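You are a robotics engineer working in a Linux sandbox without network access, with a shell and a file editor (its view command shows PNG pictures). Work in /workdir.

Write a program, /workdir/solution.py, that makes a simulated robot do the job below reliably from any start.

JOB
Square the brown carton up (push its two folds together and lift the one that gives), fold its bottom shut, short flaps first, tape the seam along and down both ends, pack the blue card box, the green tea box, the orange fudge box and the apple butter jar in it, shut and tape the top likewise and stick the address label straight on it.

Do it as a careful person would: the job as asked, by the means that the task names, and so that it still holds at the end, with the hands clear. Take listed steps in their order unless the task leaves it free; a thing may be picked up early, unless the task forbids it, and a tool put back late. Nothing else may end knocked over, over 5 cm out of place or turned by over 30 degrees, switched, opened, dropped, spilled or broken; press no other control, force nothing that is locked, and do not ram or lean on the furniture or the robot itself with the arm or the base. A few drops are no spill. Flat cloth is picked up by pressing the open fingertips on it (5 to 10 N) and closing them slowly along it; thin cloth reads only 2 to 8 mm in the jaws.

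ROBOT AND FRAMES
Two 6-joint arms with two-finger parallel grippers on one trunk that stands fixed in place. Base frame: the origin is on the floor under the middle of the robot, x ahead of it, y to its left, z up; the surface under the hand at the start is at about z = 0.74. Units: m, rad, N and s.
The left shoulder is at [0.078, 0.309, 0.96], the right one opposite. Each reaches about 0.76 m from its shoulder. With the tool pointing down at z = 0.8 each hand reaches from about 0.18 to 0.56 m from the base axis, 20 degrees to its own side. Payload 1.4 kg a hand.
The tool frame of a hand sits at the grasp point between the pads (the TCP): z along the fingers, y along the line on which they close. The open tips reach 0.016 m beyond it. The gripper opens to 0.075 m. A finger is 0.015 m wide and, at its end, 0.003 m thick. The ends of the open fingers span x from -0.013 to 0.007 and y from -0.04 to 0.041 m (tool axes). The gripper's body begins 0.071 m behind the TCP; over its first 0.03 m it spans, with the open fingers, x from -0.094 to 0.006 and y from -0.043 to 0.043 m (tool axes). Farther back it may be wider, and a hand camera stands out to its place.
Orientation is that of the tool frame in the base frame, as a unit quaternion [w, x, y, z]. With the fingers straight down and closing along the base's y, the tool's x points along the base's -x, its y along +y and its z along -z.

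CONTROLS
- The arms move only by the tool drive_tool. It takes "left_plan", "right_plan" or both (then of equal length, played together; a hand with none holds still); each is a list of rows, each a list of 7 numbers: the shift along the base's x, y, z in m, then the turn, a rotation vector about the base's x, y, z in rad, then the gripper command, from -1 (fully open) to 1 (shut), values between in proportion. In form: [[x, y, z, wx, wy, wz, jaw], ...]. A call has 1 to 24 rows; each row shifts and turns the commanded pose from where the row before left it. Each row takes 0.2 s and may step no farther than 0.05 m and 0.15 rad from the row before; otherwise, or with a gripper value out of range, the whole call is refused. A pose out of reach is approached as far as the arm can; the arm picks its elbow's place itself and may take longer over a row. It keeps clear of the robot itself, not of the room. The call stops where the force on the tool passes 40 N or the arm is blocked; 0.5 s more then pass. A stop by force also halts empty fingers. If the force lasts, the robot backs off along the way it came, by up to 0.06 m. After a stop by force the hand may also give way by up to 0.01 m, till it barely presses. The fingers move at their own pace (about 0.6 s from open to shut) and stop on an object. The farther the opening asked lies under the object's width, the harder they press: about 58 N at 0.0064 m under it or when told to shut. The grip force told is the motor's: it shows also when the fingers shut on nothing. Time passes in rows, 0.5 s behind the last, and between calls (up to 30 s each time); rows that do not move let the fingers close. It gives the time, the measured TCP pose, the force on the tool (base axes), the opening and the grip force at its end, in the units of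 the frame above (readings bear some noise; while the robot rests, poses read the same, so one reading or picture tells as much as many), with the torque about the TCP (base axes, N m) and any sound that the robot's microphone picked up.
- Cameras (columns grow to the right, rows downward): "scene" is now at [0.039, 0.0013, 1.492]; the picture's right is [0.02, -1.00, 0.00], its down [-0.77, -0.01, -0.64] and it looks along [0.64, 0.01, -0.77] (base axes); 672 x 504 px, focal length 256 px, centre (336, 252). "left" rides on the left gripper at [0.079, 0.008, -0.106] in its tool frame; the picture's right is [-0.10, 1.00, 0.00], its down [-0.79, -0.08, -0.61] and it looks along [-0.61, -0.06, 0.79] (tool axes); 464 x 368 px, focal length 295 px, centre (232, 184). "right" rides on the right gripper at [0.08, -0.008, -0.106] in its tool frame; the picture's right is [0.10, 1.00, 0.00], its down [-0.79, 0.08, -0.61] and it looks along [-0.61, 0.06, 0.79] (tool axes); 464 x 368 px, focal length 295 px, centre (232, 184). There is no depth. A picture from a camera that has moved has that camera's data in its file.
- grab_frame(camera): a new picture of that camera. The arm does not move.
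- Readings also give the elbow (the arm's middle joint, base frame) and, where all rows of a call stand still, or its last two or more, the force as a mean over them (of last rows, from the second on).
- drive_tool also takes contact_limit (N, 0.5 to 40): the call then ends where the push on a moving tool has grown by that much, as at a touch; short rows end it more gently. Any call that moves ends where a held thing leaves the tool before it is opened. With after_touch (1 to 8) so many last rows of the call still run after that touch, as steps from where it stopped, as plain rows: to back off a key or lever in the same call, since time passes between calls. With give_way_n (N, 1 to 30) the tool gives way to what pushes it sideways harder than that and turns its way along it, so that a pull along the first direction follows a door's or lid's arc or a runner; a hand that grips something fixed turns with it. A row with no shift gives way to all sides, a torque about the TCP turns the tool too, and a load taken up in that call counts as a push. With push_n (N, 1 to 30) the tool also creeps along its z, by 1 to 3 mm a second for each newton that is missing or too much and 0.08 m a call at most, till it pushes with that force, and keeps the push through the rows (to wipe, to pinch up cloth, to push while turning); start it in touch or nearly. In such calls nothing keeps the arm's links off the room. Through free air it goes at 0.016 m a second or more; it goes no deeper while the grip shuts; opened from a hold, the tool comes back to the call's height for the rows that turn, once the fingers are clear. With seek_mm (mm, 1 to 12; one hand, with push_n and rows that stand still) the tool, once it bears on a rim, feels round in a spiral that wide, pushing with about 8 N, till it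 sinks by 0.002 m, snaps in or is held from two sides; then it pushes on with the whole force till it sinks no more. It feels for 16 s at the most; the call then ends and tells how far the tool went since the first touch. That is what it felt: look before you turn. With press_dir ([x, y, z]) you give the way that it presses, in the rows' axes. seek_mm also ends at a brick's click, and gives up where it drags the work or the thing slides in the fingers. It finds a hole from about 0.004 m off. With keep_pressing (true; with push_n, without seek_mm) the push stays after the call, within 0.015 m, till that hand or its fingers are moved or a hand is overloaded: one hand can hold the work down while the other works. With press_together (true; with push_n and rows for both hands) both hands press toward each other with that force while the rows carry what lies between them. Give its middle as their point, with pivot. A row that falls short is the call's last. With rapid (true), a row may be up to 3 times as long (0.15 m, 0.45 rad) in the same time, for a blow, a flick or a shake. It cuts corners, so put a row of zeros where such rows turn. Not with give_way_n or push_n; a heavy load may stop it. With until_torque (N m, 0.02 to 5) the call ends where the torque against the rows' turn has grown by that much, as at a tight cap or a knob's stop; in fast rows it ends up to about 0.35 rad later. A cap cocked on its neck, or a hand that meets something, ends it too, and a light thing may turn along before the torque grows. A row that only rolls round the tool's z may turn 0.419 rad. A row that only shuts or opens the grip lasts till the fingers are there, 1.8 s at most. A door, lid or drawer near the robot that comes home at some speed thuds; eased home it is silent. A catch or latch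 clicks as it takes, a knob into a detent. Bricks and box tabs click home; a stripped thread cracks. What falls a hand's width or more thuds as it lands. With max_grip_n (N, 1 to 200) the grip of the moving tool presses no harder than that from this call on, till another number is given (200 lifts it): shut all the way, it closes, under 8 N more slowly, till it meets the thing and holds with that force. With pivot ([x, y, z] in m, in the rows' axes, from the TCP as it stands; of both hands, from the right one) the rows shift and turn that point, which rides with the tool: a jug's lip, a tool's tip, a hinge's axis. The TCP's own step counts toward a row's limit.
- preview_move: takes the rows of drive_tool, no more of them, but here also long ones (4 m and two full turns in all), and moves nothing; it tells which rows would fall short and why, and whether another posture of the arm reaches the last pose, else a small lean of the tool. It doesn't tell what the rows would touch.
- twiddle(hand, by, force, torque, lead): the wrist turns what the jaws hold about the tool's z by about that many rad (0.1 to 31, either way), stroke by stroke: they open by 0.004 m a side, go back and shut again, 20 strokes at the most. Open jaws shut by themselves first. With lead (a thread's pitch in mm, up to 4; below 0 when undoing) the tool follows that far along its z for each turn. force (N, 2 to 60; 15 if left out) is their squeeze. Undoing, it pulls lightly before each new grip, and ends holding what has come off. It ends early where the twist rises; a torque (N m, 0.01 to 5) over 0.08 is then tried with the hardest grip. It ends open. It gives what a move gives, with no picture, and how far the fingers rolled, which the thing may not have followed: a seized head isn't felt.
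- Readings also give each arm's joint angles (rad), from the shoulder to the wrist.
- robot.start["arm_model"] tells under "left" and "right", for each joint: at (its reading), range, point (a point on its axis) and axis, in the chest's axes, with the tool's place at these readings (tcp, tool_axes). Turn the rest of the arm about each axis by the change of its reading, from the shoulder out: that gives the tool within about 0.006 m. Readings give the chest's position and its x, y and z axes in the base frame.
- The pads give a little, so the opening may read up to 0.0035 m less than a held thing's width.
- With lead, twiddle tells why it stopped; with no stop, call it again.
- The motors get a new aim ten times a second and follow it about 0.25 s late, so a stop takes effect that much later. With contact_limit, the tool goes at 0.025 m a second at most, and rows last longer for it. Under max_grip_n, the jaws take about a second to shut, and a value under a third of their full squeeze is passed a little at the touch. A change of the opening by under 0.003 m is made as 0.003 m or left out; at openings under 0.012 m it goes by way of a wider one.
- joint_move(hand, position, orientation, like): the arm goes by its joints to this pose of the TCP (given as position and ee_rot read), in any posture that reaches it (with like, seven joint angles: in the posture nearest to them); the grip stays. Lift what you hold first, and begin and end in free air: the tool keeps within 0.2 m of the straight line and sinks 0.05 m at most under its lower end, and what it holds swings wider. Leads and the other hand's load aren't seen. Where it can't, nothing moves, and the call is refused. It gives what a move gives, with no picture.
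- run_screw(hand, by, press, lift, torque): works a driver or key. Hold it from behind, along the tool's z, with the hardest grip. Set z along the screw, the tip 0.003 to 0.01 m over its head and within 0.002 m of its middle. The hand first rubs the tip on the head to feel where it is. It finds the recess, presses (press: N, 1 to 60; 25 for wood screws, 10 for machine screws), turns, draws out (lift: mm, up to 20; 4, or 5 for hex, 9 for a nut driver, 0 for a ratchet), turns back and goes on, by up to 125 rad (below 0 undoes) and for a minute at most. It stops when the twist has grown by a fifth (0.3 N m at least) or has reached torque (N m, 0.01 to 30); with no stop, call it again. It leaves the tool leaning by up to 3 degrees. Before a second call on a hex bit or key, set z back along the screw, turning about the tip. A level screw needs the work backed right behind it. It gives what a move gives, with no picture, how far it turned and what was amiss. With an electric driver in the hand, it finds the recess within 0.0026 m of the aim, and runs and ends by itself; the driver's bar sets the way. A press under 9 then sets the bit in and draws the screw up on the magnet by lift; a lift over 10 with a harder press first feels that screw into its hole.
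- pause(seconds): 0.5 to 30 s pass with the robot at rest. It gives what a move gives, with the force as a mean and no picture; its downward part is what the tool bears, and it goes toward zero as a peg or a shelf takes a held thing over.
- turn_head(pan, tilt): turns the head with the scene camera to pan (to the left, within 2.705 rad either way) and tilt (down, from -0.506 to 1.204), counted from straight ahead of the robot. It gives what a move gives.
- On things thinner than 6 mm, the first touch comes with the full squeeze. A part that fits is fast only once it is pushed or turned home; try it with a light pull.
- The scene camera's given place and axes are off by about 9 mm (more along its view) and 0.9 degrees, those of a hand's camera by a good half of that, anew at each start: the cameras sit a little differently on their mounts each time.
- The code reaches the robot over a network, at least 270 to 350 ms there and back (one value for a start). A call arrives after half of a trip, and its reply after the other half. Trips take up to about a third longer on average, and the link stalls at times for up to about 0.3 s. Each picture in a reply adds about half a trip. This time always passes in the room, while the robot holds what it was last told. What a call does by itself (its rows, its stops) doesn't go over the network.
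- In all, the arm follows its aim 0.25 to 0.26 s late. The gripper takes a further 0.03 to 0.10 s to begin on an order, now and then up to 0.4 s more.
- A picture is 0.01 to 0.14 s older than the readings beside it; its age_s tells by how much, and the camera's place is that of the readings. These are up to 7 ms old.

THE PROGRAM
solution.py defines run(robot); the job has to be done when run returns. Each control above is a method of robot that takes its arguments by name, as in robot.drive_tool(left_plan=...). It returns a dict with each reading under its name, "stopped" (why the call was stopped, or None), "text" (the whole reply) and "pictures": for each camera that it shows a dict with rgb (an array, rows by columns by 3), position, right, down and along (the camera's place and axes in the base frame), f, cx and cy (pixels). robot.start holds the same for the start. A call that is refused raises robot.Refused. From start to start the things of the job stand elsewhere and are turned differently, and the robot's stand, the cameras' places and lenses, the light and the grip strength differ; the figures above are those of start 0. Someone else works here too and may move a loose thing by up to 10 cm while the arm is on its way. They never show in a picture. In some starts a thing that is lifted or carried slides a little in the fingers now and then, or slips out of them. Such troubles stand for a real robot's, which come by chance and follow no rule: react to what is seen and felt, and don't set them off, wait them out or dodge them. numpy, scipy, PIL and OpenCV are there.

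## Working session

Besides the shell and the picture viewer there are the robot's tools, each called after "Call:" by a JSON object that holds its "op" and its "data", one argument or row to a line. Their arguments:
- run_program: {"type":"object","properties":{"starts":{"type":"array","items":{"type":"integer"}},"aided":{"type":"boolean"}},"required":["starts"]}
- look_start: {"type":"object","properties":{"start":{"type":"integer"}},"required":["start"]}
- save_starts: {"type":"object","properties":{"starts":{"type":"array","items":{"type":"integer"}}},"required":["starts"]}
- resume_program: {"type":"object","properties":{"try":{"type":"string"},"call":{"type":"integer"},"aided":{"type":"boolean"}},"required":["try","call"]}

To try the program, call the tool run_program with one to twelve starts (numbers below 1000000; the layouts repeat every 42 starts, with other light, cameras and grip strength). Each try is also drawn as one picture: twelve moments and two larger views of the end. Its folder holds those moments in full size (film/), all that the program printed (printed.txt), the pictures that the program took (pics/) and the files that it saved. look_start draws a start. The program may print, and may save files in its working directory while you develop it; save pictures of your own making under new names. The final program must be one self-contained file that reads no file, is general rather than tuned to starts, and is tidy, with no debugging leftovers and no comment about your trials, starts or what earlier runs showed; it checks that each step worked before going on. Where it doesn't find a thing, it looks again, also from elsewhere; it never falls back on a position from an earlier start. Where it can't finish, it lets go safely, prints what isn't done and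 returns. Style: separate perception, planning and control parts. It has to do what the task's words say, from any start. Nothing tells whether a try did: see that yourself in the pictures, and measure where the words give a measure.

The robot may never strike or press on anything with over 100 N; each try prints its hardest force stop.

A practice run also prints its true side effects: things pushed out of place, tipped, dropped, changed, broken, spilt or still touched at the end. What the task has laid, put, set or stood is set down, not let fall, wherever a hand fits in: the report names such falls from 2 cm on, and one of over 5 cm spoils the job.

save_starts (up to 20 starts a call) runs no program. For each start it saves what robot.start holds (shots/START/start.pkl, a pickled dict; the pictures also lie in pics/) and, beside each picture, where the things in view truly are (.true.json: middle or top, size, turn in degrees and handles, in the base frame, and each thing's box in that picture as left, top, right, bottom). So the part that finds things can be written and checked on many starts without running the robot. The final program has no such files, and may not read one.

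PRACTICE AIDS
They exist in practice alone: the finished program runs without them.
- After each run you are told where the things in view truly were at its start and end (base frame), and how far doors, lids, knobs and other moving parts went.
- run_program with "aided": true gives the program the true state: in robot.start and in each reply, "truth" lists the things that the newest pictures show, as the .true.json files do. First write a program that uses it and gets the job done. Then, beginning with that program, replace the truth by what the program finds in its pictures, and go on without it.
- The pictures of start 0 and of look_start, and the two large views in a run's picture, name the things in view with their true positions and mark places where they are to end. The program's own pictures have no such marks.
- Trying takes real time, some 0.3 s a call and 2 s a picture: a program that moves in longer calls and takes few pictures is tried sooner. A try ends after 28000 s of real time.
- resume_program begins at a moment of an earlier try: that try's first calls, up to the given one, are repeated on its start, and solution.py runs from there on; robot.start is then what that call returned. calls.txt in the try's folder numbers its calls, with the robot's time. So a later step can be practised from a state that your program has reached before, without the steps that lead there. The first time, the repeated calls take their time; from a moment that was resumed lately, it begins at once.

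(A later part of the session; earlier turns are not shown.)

```bash
cd /workdir; cat build.py; cat > /tmp/fix81.py <<'E'
job.driver=Driver(ROBOT); job.eye.driver=job.driver; job.eye.head=None
for a in ARMS: a.caution=0
job.park(); job.eye.view()
S=job.scene; t=ROBOT.truth['apple butter jar']; g=S.goods['apple butter jar']
g=S.goods['apple butter jar']=replace(g,x=t['centre'][0],y=t['centre'][1],yaw=-3,round=False)
tg=replace(g,x=.36,y=.16)
take,lift,lower,leave=plan_move(LEFT,g,tg,job.room(g))
job.eye.confirm=lambda *a:None
job.pick_up(g,take,lift,12); job.go(lower); job.put_down(LEFT,lower,leave); job.park(); job.eye.view()
print('jar',ROBOT.truth['apple butter jar'])
E
python build.py e_job.py 106_start81 'pack the apple' ORACLE=False TRIES=1 STOP="'pack the apple butter jar'" FIX="$(python -c "print(repr(open('/tmp/fix81.py').read()))")"; tail -5 solution.py | cut -c1-200
```

```text
"""build.py [dev_file [RUN STEP] [NAME=value ..]] : solution.py = src parts (+ dev hook, + checkpoint of an earlier run)"""
import sys,glob,base64,pickle
code=''.join(open(f).read() for f in sorted(glob.glob('/workdir/src/[0-9]*.py')))
open('/workdir/core.py','w').write(code+'\n\n'+open('/workdir/src/hook.py').read())
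sets=[a for a in sys.argv[1:] if '=' in a]; args=[a for a in sys.argv[1:] if '=' not in a]
if args:
    code+='\n\n'+open('/workdir/src/hook.py').read()+open(args[0]).read()+'\n'+'\n'.join(sets)+'\n'
    if len(args)>1:
        d=sorted(glob.glob('/workdir/runs/%s*'%args[1]))[-1]; C=pickle.load(open(d+'/checks.pkl','rb'))
        name,=[k for k in C if k.startswith(args[2])]
        n,blob=C[name]; code+='\nCHECK=(%r,%d,%r)\n'%(name,n,base64.b64encode(blob).decode()); print('resume',d.split('/')[-1],'call',n,len(blob))
open('/workdir/solution.py','w').write(code); compile(code,'s','exec')
resume 106_start81 call 588 118946
TRIES=1
STOP='pack the apple butter jar'
FIX="job.driver=Driver(ROBOT); job.eye.driver=job.driver; job.eye.head=None\nfor a in ARMS: a.caution=0\njob.park(); job.eye.view()\nS=job.scene; t=ROBOT.truth['apple butter jar']; g=S.goods['apple bu

CHECK=('pack the apple butter jar',588,'eJzsu3k8lW3b920WTaLSnFCoSCKEdiFjVKRBZFwyz4TMMhRlrJDILDQgQyVHhTKlARlTmYcMDTSQni3rWO3XfV/ndT/n+3ze94/385z+OLEda63j8N1+323fj7U6/Zgu6kvRzX2FsyhR3NTtTWIPCvnHescKhrOY
```

View /workdir/runs/106_start85/film.png

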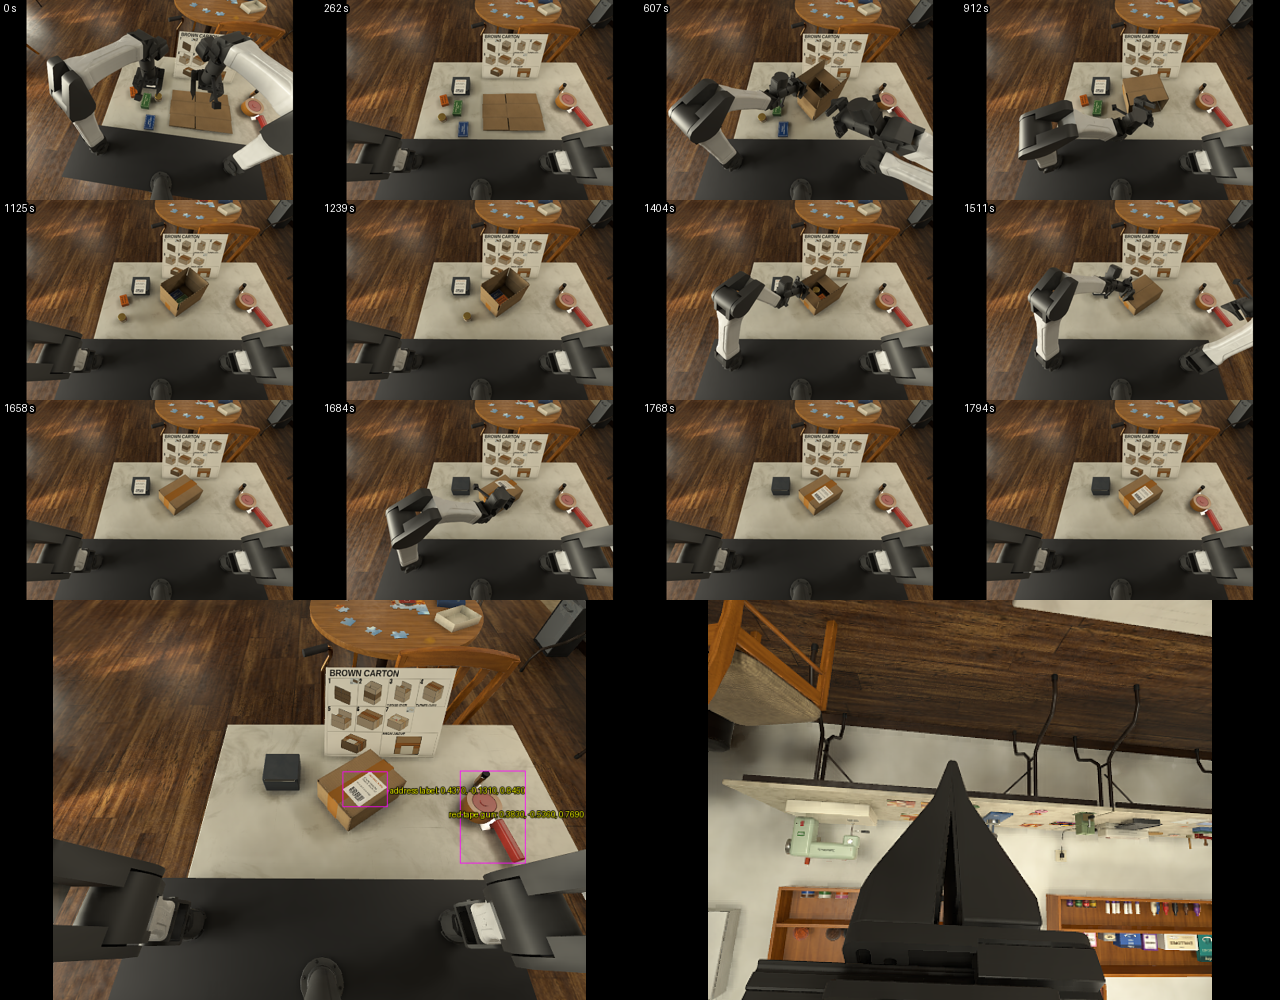

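Call:
{"op": "resume_program", "data": {
  "try": "106_start81",
  "call": 604,
  "aided": true
}}

```text
start 81: the program ran to its end; ended at 1249 s after 17 calls; force stops 0; side effects: none; picture: runs/107_start81/film.png
truly, at the start (base frame, m): brown carton middle [0.42, -0.12, 0.742], turned -90.0 degrees; blue card box middle [0.431, 0.102, 0.75], turned -94.0 degrees; brown carton inside top [0.375, -0.12, 0.823], turned -90.0 degrees; green tea box middle [0.389, 0.196, 0.759], turned -10.0 degrees; orange fudge box middle [0.404, 0.286, 0.755], turned 135.0 degrees; apple butter jar middle [0.591, -0.025, 0.764], turned -81.0 degrees; address label middle [0.565, 0.14, 0.815], turned -90.0 degrees; brown carton left bottom flap middle [0.333, -0.09, 0.748], turned to 0.0 degrees (shut 90.0, open 0.0); brown carton front bottom flap middle [0.329, -0.12, 0.742], turned to 0.0 degrees (shut 90.0, open 0.0); brown carton left wall middle [0.42, -0.09, 0.748], turned to 2.0 degrees (shut 90.0, open 0.0); brown carton back bottom flap middle [0.329, -0.28, 0.751], turned to 0.0 degrees (shut 90.0, open 0.0); brown carton left top flap middle [0.507, -0.09, 0.748], turned to 0.0 degrees (shut 90.0, open 0.0); brown carton back wall middle [0.42, -0.28, 0.751], turned to 178.0 degrees (shut 90.0, open 0.0); brown carton front top flap middle [0.511, -0.12, 0.742], turned to 0.0 degrees (shut 90.0, open 0.0); label feeder middle [0.591, 0.14, 0.777], turned -90.0 degrees; brown carton back top flap middle [0.511, -0.28, 0.751], turned to 0.0 degrees (shut 90.0, open 0.0)
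truly, at the end (base frame, m): brown carton middle [0.52, -0.066, 0.792], turned -52.0 degrees; blue card box middle [0.488, -0.091, 0.757], turned 128.0 degrees; green tea box middle [0.428, -0.126, 0.766], turned 129.0 degrees; orange fudge box middle [0.423, -0.127, 0.8], turned -52.0 degrees; apple butter jar middle [0.357, 0.158, 0.764], turned -92.0 degrees; address label middle [0.565, 0.14, 0.815], turned -90.0 degrees; red tape gun middle [0.43, -0.576, 0.769], turned 30.0 degrees
truly, parts that move: brown carton left bottom flap turns from 90 (shut) to 0 (open) degrees: 0 at the start, 0 to 114.3 on the way, 89.8 at the end; brown carton front bottom flap turns from 90 (shut) to 0 (open) degrees: 0 at the start, -0.1 to 91.1 on the way, 90.1 at the end; brown carton left wall turns from 90 (shut) to 0 (open) degrees: 2 at the start, 2 to 135 on the way, 88.5 at the end; brown carton back bottom flap turns from 90 (shut) to 0 (open) degrees: 0 at the start, -2 to 90.3 on the way, 90.1 at the end; brown carton left top flap turns from 90 (shut) to 0 (open) degrees: 0 at the start, -2.2 to 0 on the way, -1.5 at the end; brown carton back wall turns from 90 (shut) to 0 (open) degrees: 178 at the start, 45 to 178 on the way, 91.5 at the end; brown carton front top flap turns from 90 (shut) to 0 (open) degrees: 0 at the start, -2.4 to 1.6 on the way, 1.3 at the end; brown carton back top flap turns from 90 (shut) to 0 (open) degrees: 0 at the start, -1.5 to 3.6 on the way, -1.5 at the end
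@605 jar {'name': 'apple butter jar', 'centre': [0.357, 0.158, 0.764], 'size': [0.048, 0.048, 0.048], 'yaw': -92.0, 'tilt': 90, 'foot_top_z': [0.73, 0.798]}
@605 Traceback (most recent call last):
  File "solution.py", line 3081, in run
    try: job.run()
         ~~~~~~~^^
  File "solution.py", line 2301, in run
    if not self.attempt(name, step):
           ~~~~~~~~~~~~^^^^^^^^^^^^
  File "solution.py", line 3062, in attempt
    ROBOT.checks[name]=(ROBOT.n,dumps((s,[a.errors for a in ARMS])))
                                ~~~~~^^^^^^^^^^^^^^^^^^^^^^^^^^^^^^
  File "solution.py", line 2957, in dumps
    f=io.BytesIO(); P(f).dump(obj); return zlib.compress(f.getvalue())
                    ~~~~~~~~~^^^^^
_pickle.PicklingError: Can't pickle <function <lambda> at 0x7f05e57dc540>: import of module '<run_path>' failed
```

```bash
cd /workdir
grep -n "\.round\|size\[1\]\|size\[2\]" src/[0-9]*.py src/hook.py | grep -v np.round; python - <<'E'
import dv, numpy as np
from core import *
np.set_printoptions(precision=2,linewidth=250,suppress=True)
for s,L in dv.logs(106,81):
    e=[e for e in L if e['n']==605][0]; v,S=dv.view_of(e); r,c=v.pixels(V(*e['T']['apple butter jar']['centre']))
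    for k in (0,1): print(np.int32(v.tint[r-12:r+12:2,c-10:c+12:2,k]*100))
    print(np.int32(v.light[r-12:r+12:2,c-10:c+12:2]*100))
E
```

```text
src/30_things.py:121:        return self.size[1]
src/30_things.py:129:        return V(0, -45, 45) if self.round else np.arange(-90, 91, step)
src/30_things.py:134:        return [self.frame.place(disc(long / 2, high - 0.011, high))] if self.round else super().hulls()
src/40_perception.py:229:        yaws, offsets = [0] if thing.round else range(0, 180, 15), [NIL]
src/60_scripts.py:399:    depth = min(good.size[2] - 0.004, deepest) - 0.03 * np.abs(sind(left)) * (good.size[2] < 0.03)
src/60_scripts.py:401:    return Frame(vectors(0, 0, good.size[2] - depth) - turn @ TIP, turn)
src/60_scripts.py:415:    spin, lean, askew, left = (choices(range(0, 360, 30), leans, [0], [0]) if good.round
src/60_scripts.py:418:    gap = min(OPEN, good.size[1] + 0.024)
src/60_scripts.py:441:    floor = 0.008 + sum(below.size[2] for below in GOODS if below.name == under) + good.size[1] / 2 * sind(lean)
src/60_scripts.py:450:                  phase(good.size[1] + 0.01, V(1, 1, 0.4, 0.3) - V(0, 0.01, 0, 0) * lean, V(0, 0.025, 0.07, over)))
src/60_scripts.py:455:    spin, = choices(range(0, 360, 30) if good.round else (0, 180))
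src/60_scripts.py:457:    plan = choose(0 * spin, (outside, grasping(RIGHT, good.frame, grasp, min(OPEN, good.size[1] + 0.024), 0.07, 0)),
src/hook.py:66:    if isinstance(like,Good) and like.name in T: t=T[like.name]; return replace(like,x=t['centre'][0],y=t['centre'][1],yaw=0 if like.round else t['yaw'])
[[ 0  0  0  1  1  1  1  0  0  0  0]
 [ 0  0  2  6 17 16 14  8  3  0 -1]
 [ 0  0  7 12 45 45 26  7 15  5  0]
 [ 0  0  7  5  2  5  7 46 28  9  0]
 [ 0  2  0  1  0  2 10 41 31  8  0]
 [ 0  0  4  4  1  3 16 32 34  5  1]
 [ 0 -1  2  9 10  7 26 25 32  5  3]
 [ 0 11 27 36 39 46 13 31 30  6  1]
 [ 1 22 39 31 29 30 29 35 25  5  3]
 [ 0 12 27 26 28 30 25 24 25  4  2]
 [-1  0 12 24 27 27 25 21  6  2  1]
 [-1  0  0  0  3  7  6  2  1  2  0]]
[[  2   4   4   7   5   3   3   2   1   2   1]
 [  3   4  13  17  52  48  50  26  10   2   2]
 [  1   2  23  31 140 120  70  21  48  13   2]
 [  0   2  12   7   1   5   7  78  64  26   4]
 [  0   2   0   4   5   8  11  24  22  11   2]
 [  1   1   8  11   4   6  15  14  16   0   4]
 [  0  -2   0   7  10   5  18   6  17   1   4]
 [  0   3  12  22  23  33  -2  12  14   5   6]
 [  0   9  17  15  15  11  13  18  14   0   4]
 [  0   4  17  11  12  13  10  11  18   4   3]
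 [  0   1   5  16  12  13  14  12   1   6   6]
 [  0   1   0   0   1   4   3   1   0   7   3]]
[[ 79  70  68  65  66  69  66  71  71  75  77]
 [ 81  79  73  90  38  33  37  66  76  79  80]
 [ 89  85  64  73  18  17  31 102  52  71  79]
 [ 90  85  58 100 120  92  81  21  32  57  81]
 [ 93  87 123 116 115  99  70  29  33  59  78]
 [ 95 116  89  87 116  99  53  35  31  73  59]
 [ 92 144 139  89  76  88  37  46  32  65  51]
 [ 92  84  63  48  39  28  73  35  32  55  50]
 [ 90  63  42  43  43  42  39  31  34  65  50]
 [ 86  66  40  42  40  36  40  41  28  51  53]
 [ 87  85  54  36  37  36  36  39  62  48  50]
 [ 87  82  83  86  77  58  60  78  75  53  65]]
```

```bash
cd /workdir; grep -n "\bz=\|\.z\b" src/[0-9]*.py | head; cat > /tmp/e2.py <<'E'
from ed import *
between('30','@dataclass(frozen=True)\nclass Good(Thing):','@dataclass(frozen=True)\nclass Gun(Thing):','''@dataclass(frozen=True)
class Good(Thing):
    """A box that is to be packed; it is taken across its width."""
    name: str
    size: tuple
    tint: tuple                         # log of red over green and of green over blue
    tolerance: tuple                    # spread in hue and least share of the tint's strength

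    SPINS, LEAST_DEPTH = (0, 180), 0    # from which sides, and how far down at least, it can be taken

    @property
    def width(self):
        return self.size[1]

    def boxes(self):
        long, wide, high = self.size
        return [self.frame.box((-long / 2, -wide / 2, 0), (long / 2, wide / 2, high))]

    def turns(self, step):
        """Angles by which it is worth turning."""
        return np.arange(-90, 91, step)

    def rolled(self):
        long, wide, high = self.size
        return replace(self, size=(long, high, wide))

    def fallen(self):
        return self


class Jar(Good):
    SPINS = range(0, 360, 30)

    def turns(self, step):
        return V(0, -45, 45)

    def hulls(self):
        """Only the lid."""
        long, _, high = self.size
        return [self.frame.place(disc(long / 2, high - 0.011, high))]

    def fallen(self):
        return FallenJar(**vars(self))


class FallenJar(Good):
    """The jar when it may lie any way round. It is as wide as it is high, and is handled like a cube."""
    SPINS, LEAST_DEPTH = range(0, 360, 90), 0.03

    def hulls(self):
        across = disc(self.width / 2, -self.width / 2, self.width / 2)
        return [self.frame.child(self.width / 2 * UP, Ry(90)).place(across)]


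GOODS = [Good(0, 0, 0, 'blue card box', (0.09, 0.058, 0.02), (-0.33, -0.55), (0.5, 0.3)),
         Good(0, 0, 0, 'green tea box', (0.1, 0.052, 0.038), (-0.42, 0.46), (0.5, 0.22)),
         Good(0, 0, 0, 'orange fudge box', (0.075, 0.048, 0.03), (0.62, 0.8), (0.4, 0.5)),
         Jar(0, 0, 0, 'apple butter jar', (0.048, 0.048, 0.048), (0.17, 0.63), (0.27, 0.4))]


''')
between('40','def thing_evidence(','def guesses_at','''def thing_evidence(view, scene, thing):
    """What speaks for a good, the feeder or the gun; the standing carton may hide part of it."""
    carton = scene.carton
    covered = view.mask(carton.hulls() if carton and carton.standing else [], 2)
    if isinstance(thing, FallenJar):
        alike = convex(view.brown() * (view.mask(scene.table.hulls(), -2) & ~covered))
    elif isinstance(thing, Good):
        alike = filled(view.tinted(thing.tint, *thing.tolerance))
    else:
        alike = view.dark() if isinstance(thing, Feeder) else filled(view.red())
    return np.where(covered, 0, 2 * alike - 1)


''')
sub('40','''@dataclass
class Camera(Frame):''','''def convex(likeness):
    """The likeness with each of its small patches filled out to its convex hull."""
    patches = cv2.morphologyEx(np.uint8(likeness > 0.5), cv2.MORPH_CLOSE, np.ones((3, 3)))
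    for hull in map(cv2.convexHull, cv2.findContours(patches, cv2.RETR_EXTERNAL, cv2.CHAIN_APPROX_SIMPLE)[0]):
        if max(cv2.boundingRect(hull)[2:]) < 140:
            cv2.fillConvexPoly(patches, hull, 1)
    return np.maximum(likeness, patches)


@dataclass
class Camera(Frame):''')
sub('40','[0] if thing.round else range(0, 180, 15)','[0] if isinstance(thing, Jar) else range(0, 180, 15)')
sub('60','''    depth = min(good.size[2] - 0.004, deepest) - 0.03''','''    depth = max(min(good.size[2] - 0.004, deepest), good.LEAST_DEPTH) - 0.03''')
between('60','    spin, lean, askew, left = (choices(range','    meeting, grasp','''    skews = [[0], [0]] if isinstance(good, Jar) else [(0, -18, 18), (0, -8, 8)]
    spin, lean, askew, left = choices(good.SPINS, leans, *skews)
''')
sub('60','choices(range(0, 360, 30) if good.round else (0, 180))','choices(good.SPINS)')
sub('60','good.size[1]','good.width',4)
between('80','    def holds(self','        driver.relax(arm)\n        if isinstance(thing, Gun)','''    def holds(self, arm, thing):
        return abs(self.driver.gap(arm) - thing.width) < 0.008

    def pick_up(self, thing, take, lift, force):
        driver, arm = self.driver, take.arm
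        self.go(take)
        self.eye.confirm(thing, arm if isinstance(thing, Good) else None)
        driver.follow(take, step=0.012, every=4, steer=[arm], guard=0.02)
        driver.settle(arm)
        for _ in range(3):              # a thing that is met askew takes time to turn square
            if driver.grip(arm, 0, force) < thing.width + 0.003:
                break
        if not self.holds(arm, thing):
            if isinstance(thing, Good) and self.holds(arm, thing.rolled()):
                self.scene.goods[thing.name] = thing.rolled()
            raise Setback(f'the {thing.name} is not in the jaws as it should be')
        self.carried[arm] = thing, lift[:1] + replace(take[-1:], gaps=0, held=lift.held), take[::-1]
''')
sub('80','''        if not self.holds(arm):
            raise Setback(f'the {thing.name} has slipped')''','''        if not self.holds(arm, thing):
            raise Setback(f'the {thing.name} has slipped')''')
sub('80','''        if not self.holds(arm):
            self.carried.pop(arm, None)
            driver.unload(arm)
''','''        if arm in self.carried and not self.holds(arm, self.carried[arm][0]):
            lost = self.carried.pop(arm)[0]
            driver.unload(arm)
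            if isinstance(lost, Good):
                self.scene.goods[lost.name] = lost.fallen()
''')
sub('80','''            if abs(driver.grip(RIGHT, 0) - gun.width) > 0.008:'''[4:],'''        driver.grip(RIGHT, 0)
        if not self.holds(RIGHT, gun):''')
sub('80','''            if not is_packed(self.eye.hand_view(RIGHT), good, carton):''','''            if not (isinstance(good, FallenJar) or is_packed(self.eye.hand_view(RIGHT), good, carton)):''')
sub('hook','yaw=0 if like.round else','yaw=0 if isinstance(like,Jar) else')
E
cat ed.py; PYTHONPATH=/workdir python /tmp/e2.py; sed -i "s/not getattr(t,'round',0)/not isinstance(t,(Jar,FallenJar))/" e_job.py t_things.py; python build.py; cat > t_fall.py <<'E'
import core as c, dv, numpy as np, sys
from core import *
ims=[]
for s,L in dv.logs(sys.argv[1],81):
    for e in L:
        T=e['T'].get('apple butter jar')
        if not T or e['n']<590 or 'state' not in e: continue
        v,S=dv.view_of(e); g=GOODS[3].fallen(); g=replace(g,x=.53,y=.256); f=find_thing(v,S,g)
        ev=thing_evidence(v,S,g)
        print(e['n'],e['camera'],T['centre'],T['yaw'],T['tilt'],f and (int((f.x-T['centre'][0])*1000),int((f.y-T['centre'][1])*1000),int(f.yaw),np.round(Fit(v,ev,[f]).quality(f),2).tolist()))
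        if f and len(ims)<12:
            im=dv.overlay(v,e['pic']['rgb'],[(f,(0,255,0))],z=4,dim=False); u,w=(v.project(V(*T['centre']))*4).astype(int); k=100 if e['camera']=='scene' else 300
            ims.append(cv2.resize(np.pad(im,((400,400),(400,400),(0,0)))[w+400-k:w+400+k,u+400-k:u+400+k],(200,200)))
dv.mont(ims,6)
E
python t_fall.py 106
```

```text
src/10_geometry.py:108:    def level(x, y, yaw, z=TABLE_Z):
src/30_things.py:117:        return Frame.level(self.x, self.y, self.yaw, self.z)
src/40_perception.py:34:    def ground(self, pixels, z=TABLE_Z):
def sub(f,a,b,n=1):
    f='/workdir/'+f if '/' in f or f.endswith('.py') else __import__('glob').glob('/workdir/src/%s_*.py'%f)[0]
    s=open(f).read(); assert s.count(a)>=1,(f,a); assert n!=1 or s.count(a)==1,('many',f,a); open(f,'w').write(s.replace(a,b))
def between(f,a,b,new):
    """replace from the start of a up to (not including) b"""
    f='/workdir/'+f if '/' in f or f.endswith('.py') else __import__('glob').glob('/workdir/src/%s_*.py'%f)[0]
    s=open(f).read(); assert s.count(a)==1,(f,a,s.count(a)); i=s.index(a); j=s.index(b,i+1) if b else len(s); open(f,'w').write(s[:i]+new+s[j:])
590 scene [0.53, 0.256, 0.764] -126.0 0 (0, -3, 37, [0.6, 0.0])
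591 scene [0.53, 0.256, 0.764] -126.0 0 (0, -3, 37, [0.6, 0.0])
593 left [0.53, 0.256, 0.764] -126.0 0 (-3, -4, 72, [0.65, 0.05])
605 scene [0.462, 0.152, 0.764] -93.0 90 (1, 0, 176, [0.75, 0.0])
606 scene [0.462, 0.152, 0.764] -93.0 90 (1, 0, 177, [0.76, 0.0])
608 right [0.462, 0.152, 0.764] -93.0 90 None
613 scene [0.462, 0.152, 0.764] -93.0 90 (1, 0, -2, [0.76, 0.0])
614 scene [0.462, 0.152, 0.764] -93.0 90 (1, 0, -2, [0.75, 0.0])
616 right [0.462, 0.152, 0.764] -93.0 90 None
628 scene [0.462, 0.152, 0.764] -93.0 90 (1, 0, -2, [0.75, 0.0])
629 scene [0.462, 0.152, 0.764] -93.0 90 (1, 0, -2, [0.76, 0.0])
631 right [0.462, 0.152, 0.764] -93.0 90 NoneTraceback (most recent call last):
  File "/tmp/e2.py", line 129, in <module>
    sub('hook','yaw=0 if like.round else','yaw=0 if isinstance(like,Jar) else')
    ~~~^^^^^^^^^^^^^^^^^^^^^^^^^^^^^^^^^^^^^^^^^^^^^^^^^^^^^^^^^^^^^^^^^^^^^^^^
  File "/workdir/ed.py", line 2, in sub
    f='/workdir/'+f if '/' in f or f.endswith('.py') else __import__('glob').glob('/workdir/src/%s_*.py'%f)[0]
                                                          ~~~~~~~~~~~~~~~~~~~~~~~~~~~~~~~~~~~~~~~~~~~~~~~~~^^^
IndexError: list index out of range
```

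```bash
cd /workdir; sed -i 's/yaw=0 if like.round else/yaw=0 if isinstance(like,Jar) else/' src/hook.py; cat > /tmp/fix81.py <<'E'
job.driver=Driver(ROBOT); job.eye.driver=job.driver; job.eye.head=None
for a in ARMS: a.caution=0
job.park(); N='apple butter jar'
S=job.scene; g=S.goods[N]=replace(GOODS[3].fallen(),x=.53,y=.256)
for x,y,turn in ((.38,.2,35),(.36,.28,35),(.42,.3,35),(.36,.18,35),(.45,.28,30)):
    try:
        g=S.goods[N]=job.eye.thing(S.goods[N]); t=ROBOT.truth[N]; print('jar seen',int(g.x*1000),int(g.y*1000),int(g.yaw),'true',t['centre'],t['yaw'],t['tilt'])
        tg=replace(g,x=x,y=y,yaw=g.yaw+turn); job.move(g,tg,plan_move(LEFT,g,tg,job.room(g)))
    except Setback as e: print('test',e); job.recover()
E
python build.py e_job.py 106_start81 'pack the apple' ORACLE=False TRIES=6 FIX="$(python -c "print(repr(open('/tmp/fix81.py').read()))")"
```

```text
resume 106_start81 call 588 118946
```

Call:
{"op": "resume_program", "data": {
  "try": "106_start81",
  "call": 604,
  "aided": true
}}

```text
start 81: the program ran to its end; ended at 1955 s after 398 calls; force stops 0; side effects: none; picture: runs/108_start81/film.png
truly, at the start (base frame, m): brown carton middle [0.42, -0.12, 0.742], turned -90.0 degrees; blue card box middle [0.431, 0.102, 0.75], turned -94.0 degrees; brown carton inside top [0.375, -0.12, 0.823], turned -90.0 degrees; green tea box middle [0.389, 0.196, 0.759], turned -10.0 degrees; orange fudge box middle [0.404, 0.286, 0.755], turned 135.0 degrees; apple butter jar middle [0.591, -0.025, 0.764], turned -81.0 degrees; address label middle [0.565, 0.14, 0.815], turned -90.0 degrees; brown carton left bottom flap middle [0.333, -0.09, 0.748], turned to 0.0 degrees (shut 90.0, open 0.0); brown carton front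 bottom flap middle [0.329, -0.12, 0.742], turned to 0.0 degrees (shut 90.0, open 0.0); brown carton left wall middle [0.42, -0.09, 0.748], turned to 2.0 degrees (shut 90.0, open 0.0); brown carton back bottom flap middle [0.329, -0.28, 0.751], turned to 0.0 degrees (shut 90.0, open 0.0); brown carton left top flap middle [0.507, -0.09, 0.748], turned to 0.0 degrees (shut 90.0, open 0.0); brown carton back wall middle [0.42, -0.28, 0.751], turned to 178.0 degrees (shut 90.0, open 0.0); brown carton front top flap middle [0.511, -0.12, 0.742], turned to 0.0 degrees (shut 90.0, open 0.0); label feeder middle [0.591, 0.14, 0.777], turned -90.0 degrees; brown carton back top flap middle [0.511, -0.28, 0.751], turned to 0.0 degrees (shut 90.0, open 0.0)
truly, at the end (base frame, m): apple butter jar middle [0.5, -0.094, 0.791], turned -145.0 degrees; address label middle [0.441, -0.116, 0.845], turned -144.0 degrees
truly, parts that move: brown carton left bottom flap turns from 90 (shut) to 0 (open) degrees: 0 at the start, 0 to 0 on the way, 0 at the end; brown carton front bottom flap turns from 90 (shut) to 0 (open) degrees: 0 at the start, 0 to 90.1 on the way, 90.1 at the end; brown carton left wall turns from 90 (shut) to 0 (open) degrees: 2 at the start, 2 to 88.5 on the way, 88.5 at the end; brown carton back bottom flap turns from 90 (shut) to 0 (open) degrees: 0 at the start, 0 to 0 on the way, 0 at the end; brown carton left top flap turns from 90 (shut) to 0 (open) degrees: 0 at the start, -1.5 to 106.6 on the way, 89.9 at the end; brown carton back wall turns from 90 (shut) to 0 (open) degrees: 178 at the start, 91.5 to 178 on the way, 91.5 at the end; brown carton front top flap turns from 90 (shut) to 0 (open) degrees: 0 at the start, 0 to 90.3 on the way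, 90.2 at the end; brown carton back top flap turns from 90 (shut) to 0 (open) degrees: 0 at the start, -1.5 to 90.5 on the way, 90.2 at the end
@590 jar seen 463 151 -2 true [0.462, 0.152, 0.764] -93.0 90
@608 jar seen 378 194 33 true [0.377, 0.196, 0.764] -58.0 90
@629 jar seen 359 279 68 true [0.358, 0.281, 0.764] -22.0 90
@647 jar seen 418 300 115 true [0.419, 0.298, 0.764] 13.0 90
@664 jar seen 355 177 139 true [0.359, 0.181, 0.764] 58.0 90
@986 The carton is packed, taped and labelled.
```

```bash
cd /workdir; cat > /tmp/e3.py <<'E'
from ed import *
between('60','def plan_leaflet_push','def plan_drag','''def plan_push(thing, distance, room):
    """The fingertips push the leaflet or the feeder straight back by its front, low down."""
    if isinstance(thing, Leaflet):
        spot, gap = thing.frame.local(thing.frame.child(NIL, Ry(thing.LEAN)).at(0, 0, 0.06)), 0
    else:
        spot, gap = V(-thing.HALF, 0, 0.02), 0.04
    (x, y, _), lean = thing.frame.at(distance, 0, 0), choices((35, 50, 65))[0]
    target = replace(thing, x=x, y=y)
    points = spot + vectors(V(-0.035, -0.015, distance, distance - 0.035), 0, V(0.025, 0, 0, 0.025))

    def pushing(arm):
        path = Path(arm, points, tilted(lean), gap).within(thing.frame)
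        return choose(lean / 30, *[(room.touching(place.boxes()[0]).holding(*place.boxes()[1:]), part)
                                   for place, part in ((thing, path[:, :2]), (target, path[:, 2:]))])
    return by_either_hand(pushing) + sweep(room, target.points())


''')
sub('30','''    HEIGHT, LABEL_AT = 0.075, -0.026

    def boxes(self):
        return [self.frame.box((-0.056, -0.057, 0), (0.056, 0.057, self.HEIGHT)), self.label()]''','''    HALF, HEIGHT, LABEL_AT = 0.0565, 0.075, -0.026

    def boxes(self):
        return [self.frame.box((-self.HALF, -self.HALF, 0), (self.HALF, self.HALF, self.HEIGHT)), self.label()]''')
between('80','    def push_leaflet(self','        self.clear(self.places.needed)','''    def push(self, thing, distance):
        """Push a thing back by a little, if that is worth it and can be done."""
        driver, room = self.driver, self.room(thing)
        if distance < 0.01 or not is_feasible(plan_push, thing, distance, room):
            return
        meet, push = plan_push(thing, distance, room)
        self.go(meet)
        driver.follow(meet)
        driver.settle(meet.arm)
        driver.follow(push[:1], step=0.005, every=3, steer=[meet.arm], guard=0.03)
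        driver.relax(meet.arm)
        driver.follow(push[1:])
        self.park()

    def find_places(self):
        """Choose where to work. The leaflet, and at a pinch the feeder, are pushed back to make room."""
        scene, first = self.scene, self.first_scene
        self.park()
        scene.leaflet, scene.brown_print = self.eye.leaflet(scene.table)
        self.push(scene.leaflet, min(self.ROOMY, first.leaflet.x + self.MOST_PUSH) - scene.leaflet.x)
        scene.leaflet, scene.brown_print = self.eye.leaflet(scene.table)
        with suppress(Setback):
            return choose_places(scene)
        scene.feeder = self.eye.thing(scene.feeder)
        self.push(scene.feeder, self.MOST_PUSH + 0.004 - scene.feeder.apart(first.feeder))
        scene.feeder = self.eye.thing(scene.feeder)
        return choose_places(scene)

    def make_room(self):
        scene = self.scene
        self.places = self.places or self.find_places()
''')
sub('80',"# how far off the leaflet should stand, and how far it may be pushed","# how far off the leaflet should stand, and how far things are pushed")
sub('t_places.py',"plan_leaflet_push(S.leaflet,d,S.room(S.leaflet)); S.leaflet=replace(S.leaflet,x=S.leaflet.x+d); out+='P'","pp=plan_push(S.leaflet,d,S.room(S.leaflet)); S.leaflet=replace(S.leaflet,x=S.leaflet.x+d); out+='P'+pp.paths[0].arm.name[0]")
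sub('t_places.py',"        P=choose_places(S);","        if n==6: d=float(os.environ.get('D',.04)); pp=plan_push(S.feeder,d,S.room(S.feeder)); S.feeder=replace(S.feeder,x=S.feeder.x+d); out+='F'+pp.paths[0].arm.name[0]+'%.0f '%pp.cost\n        P=choose_places(S);")
E
PYTHONPATH=/workdir python /tmp/e3.py; python build.py; export OMP_NUM_THREADS=1; (for D in .04 .035; do D=$D timeout 250 python t_places.py 6; done > /tmp/a.txt 2>&1 & for E in "[0,0,0,3,1,3]" "[0,0,0,-3,-1,-3]"; do E=$E timeout 250 python t_places.py 6; done; wait); cat /tmp/a.txt; python - <<'E'
from t_places import *
for n in range(42):
    S=scene(n); d=min(.64-S.leaflet.x,.036)
    if d>=.01:
        try: p=plan_push(S.leaflet,d,S.room(S.leaflet)); print(n,p.paths[0].arm.name[0],'%.1f'%p.cost,end='; ')
        except Setback as e: print(n,e)
E
```

```text
 6 Pr L638,203  !! the right hand has no room for the move ['plan_push', 'by_either_hand'] 0s
 6 Pr L638,203  !! the right hand has no room for the move ['plan_push', 'by_either_hand'] 0s
 6 Pr L638,203  !! the right hand has no room for the move ['plan_push', 'by_either_hand'] 0s
 6 Pr L638,203  !! the right hand has no room for the move ['plan_push', 'by_either_hand'] 0s
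1 r 1.2; 6 r 1.2; 8 r 1.2; 9 r 1.3; 11 r 1.2; 14 r 1.2; 17 r 1.2; 21 r 1.5; 22 r 1.7; 25 r 1.7; 27 r 1.2; 29 r 1.2; 31 r 1.2; 35 r 1.7; 36 r 1.2; 40 r 1.2; 
```

```bash
cd /workdir && ls && wc -l src/*.py
```

```text
__pycache__
build.py
core.py
crop.py
cs.py
dv.py
e_cal.py
e_err.py
e_job.py
e_leaf.py
e_pack.py
e_prev.py
e_self.py
e_self2.py
e_self3.py
e_survey.py
e_tmp.py
ed.py
gunoff.py
hm.py
lay.py
layouts.pkl
lib.py
m1.txt
mock.py
mont.py
near.py
old
p0.txt
p1.py
p1.txt
pics
pl0.txt
pl1.txt
pl2.txt
places_a.txt
runs
s1.py
s2.py
s3.py
s4.py
sc.py
shots
sights.pkl
solution.py
src
src_095
src_098
src_100
src_101
src_106
start0
t1.py
t_76.py
t_a.py
t_amb.py
t_arc.py
t_arm.py
t_arms.py
t_b.py
t_bias.py
t_bias2.py
t_bias3.py
t_bias4.py
t_bias5.py
t_c.py
t_cal.py
t_cal2.py
t_cal3.py
t_cal4.py
t_cal5.py
t_cal6.py
t_cam.py
t_conf.py
t_conf2.py
t_cov.py
t_crop.py
t_down.py
t_err.py
t_fall.py
t_fit.py
t_fold.py
t_fold2.py
t_fold3.py
t_gap.py
t_gap2.py
t_goods.py
t_gun.py
t_gun2.py
t_gunb.py
t_gunb2.py
t_held.py
t_jar.py
t_l6.py
t_lay.py
t_leaf.py
t_load.py
t_map.py
t_map2.py
t_meet.py
t_obj.py
t_pair.py
t_pass.py
t_per.py
t_pics.py
t_pin.py
t_places.py
t_pnp.py
t_press.py
t_rol2.py
t_roll.py
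t_self.py
t_self3.py
t_self4.py
t_short.py
t_snd.py
t_snd2.py
t_sq.py
t_sqmap.py
t_stage.py
t_stow.py
t_surv2.py
t_survey.py
t_tape.py
t_taped.py
t_taped2.py
t_things.py
t_tip.py
t_tmp.py
t_tmp2.py
t_white.py
tmp_m.py
tp.py
tr.py
trc.py
v
vis.py
why.py
   155 src/10_geometry.py
   146 src/20_robot.py
   294 src/30_things.py
   441 src/40_perception.py
   244 src/50_planning.py
   508 src/60_scripts.py
   165 src/65_places.py
   234 src/70_control.py
   114 src/75_eye.py
   681 src/80_job.py
    70 src/hook.py
  3052 total
```

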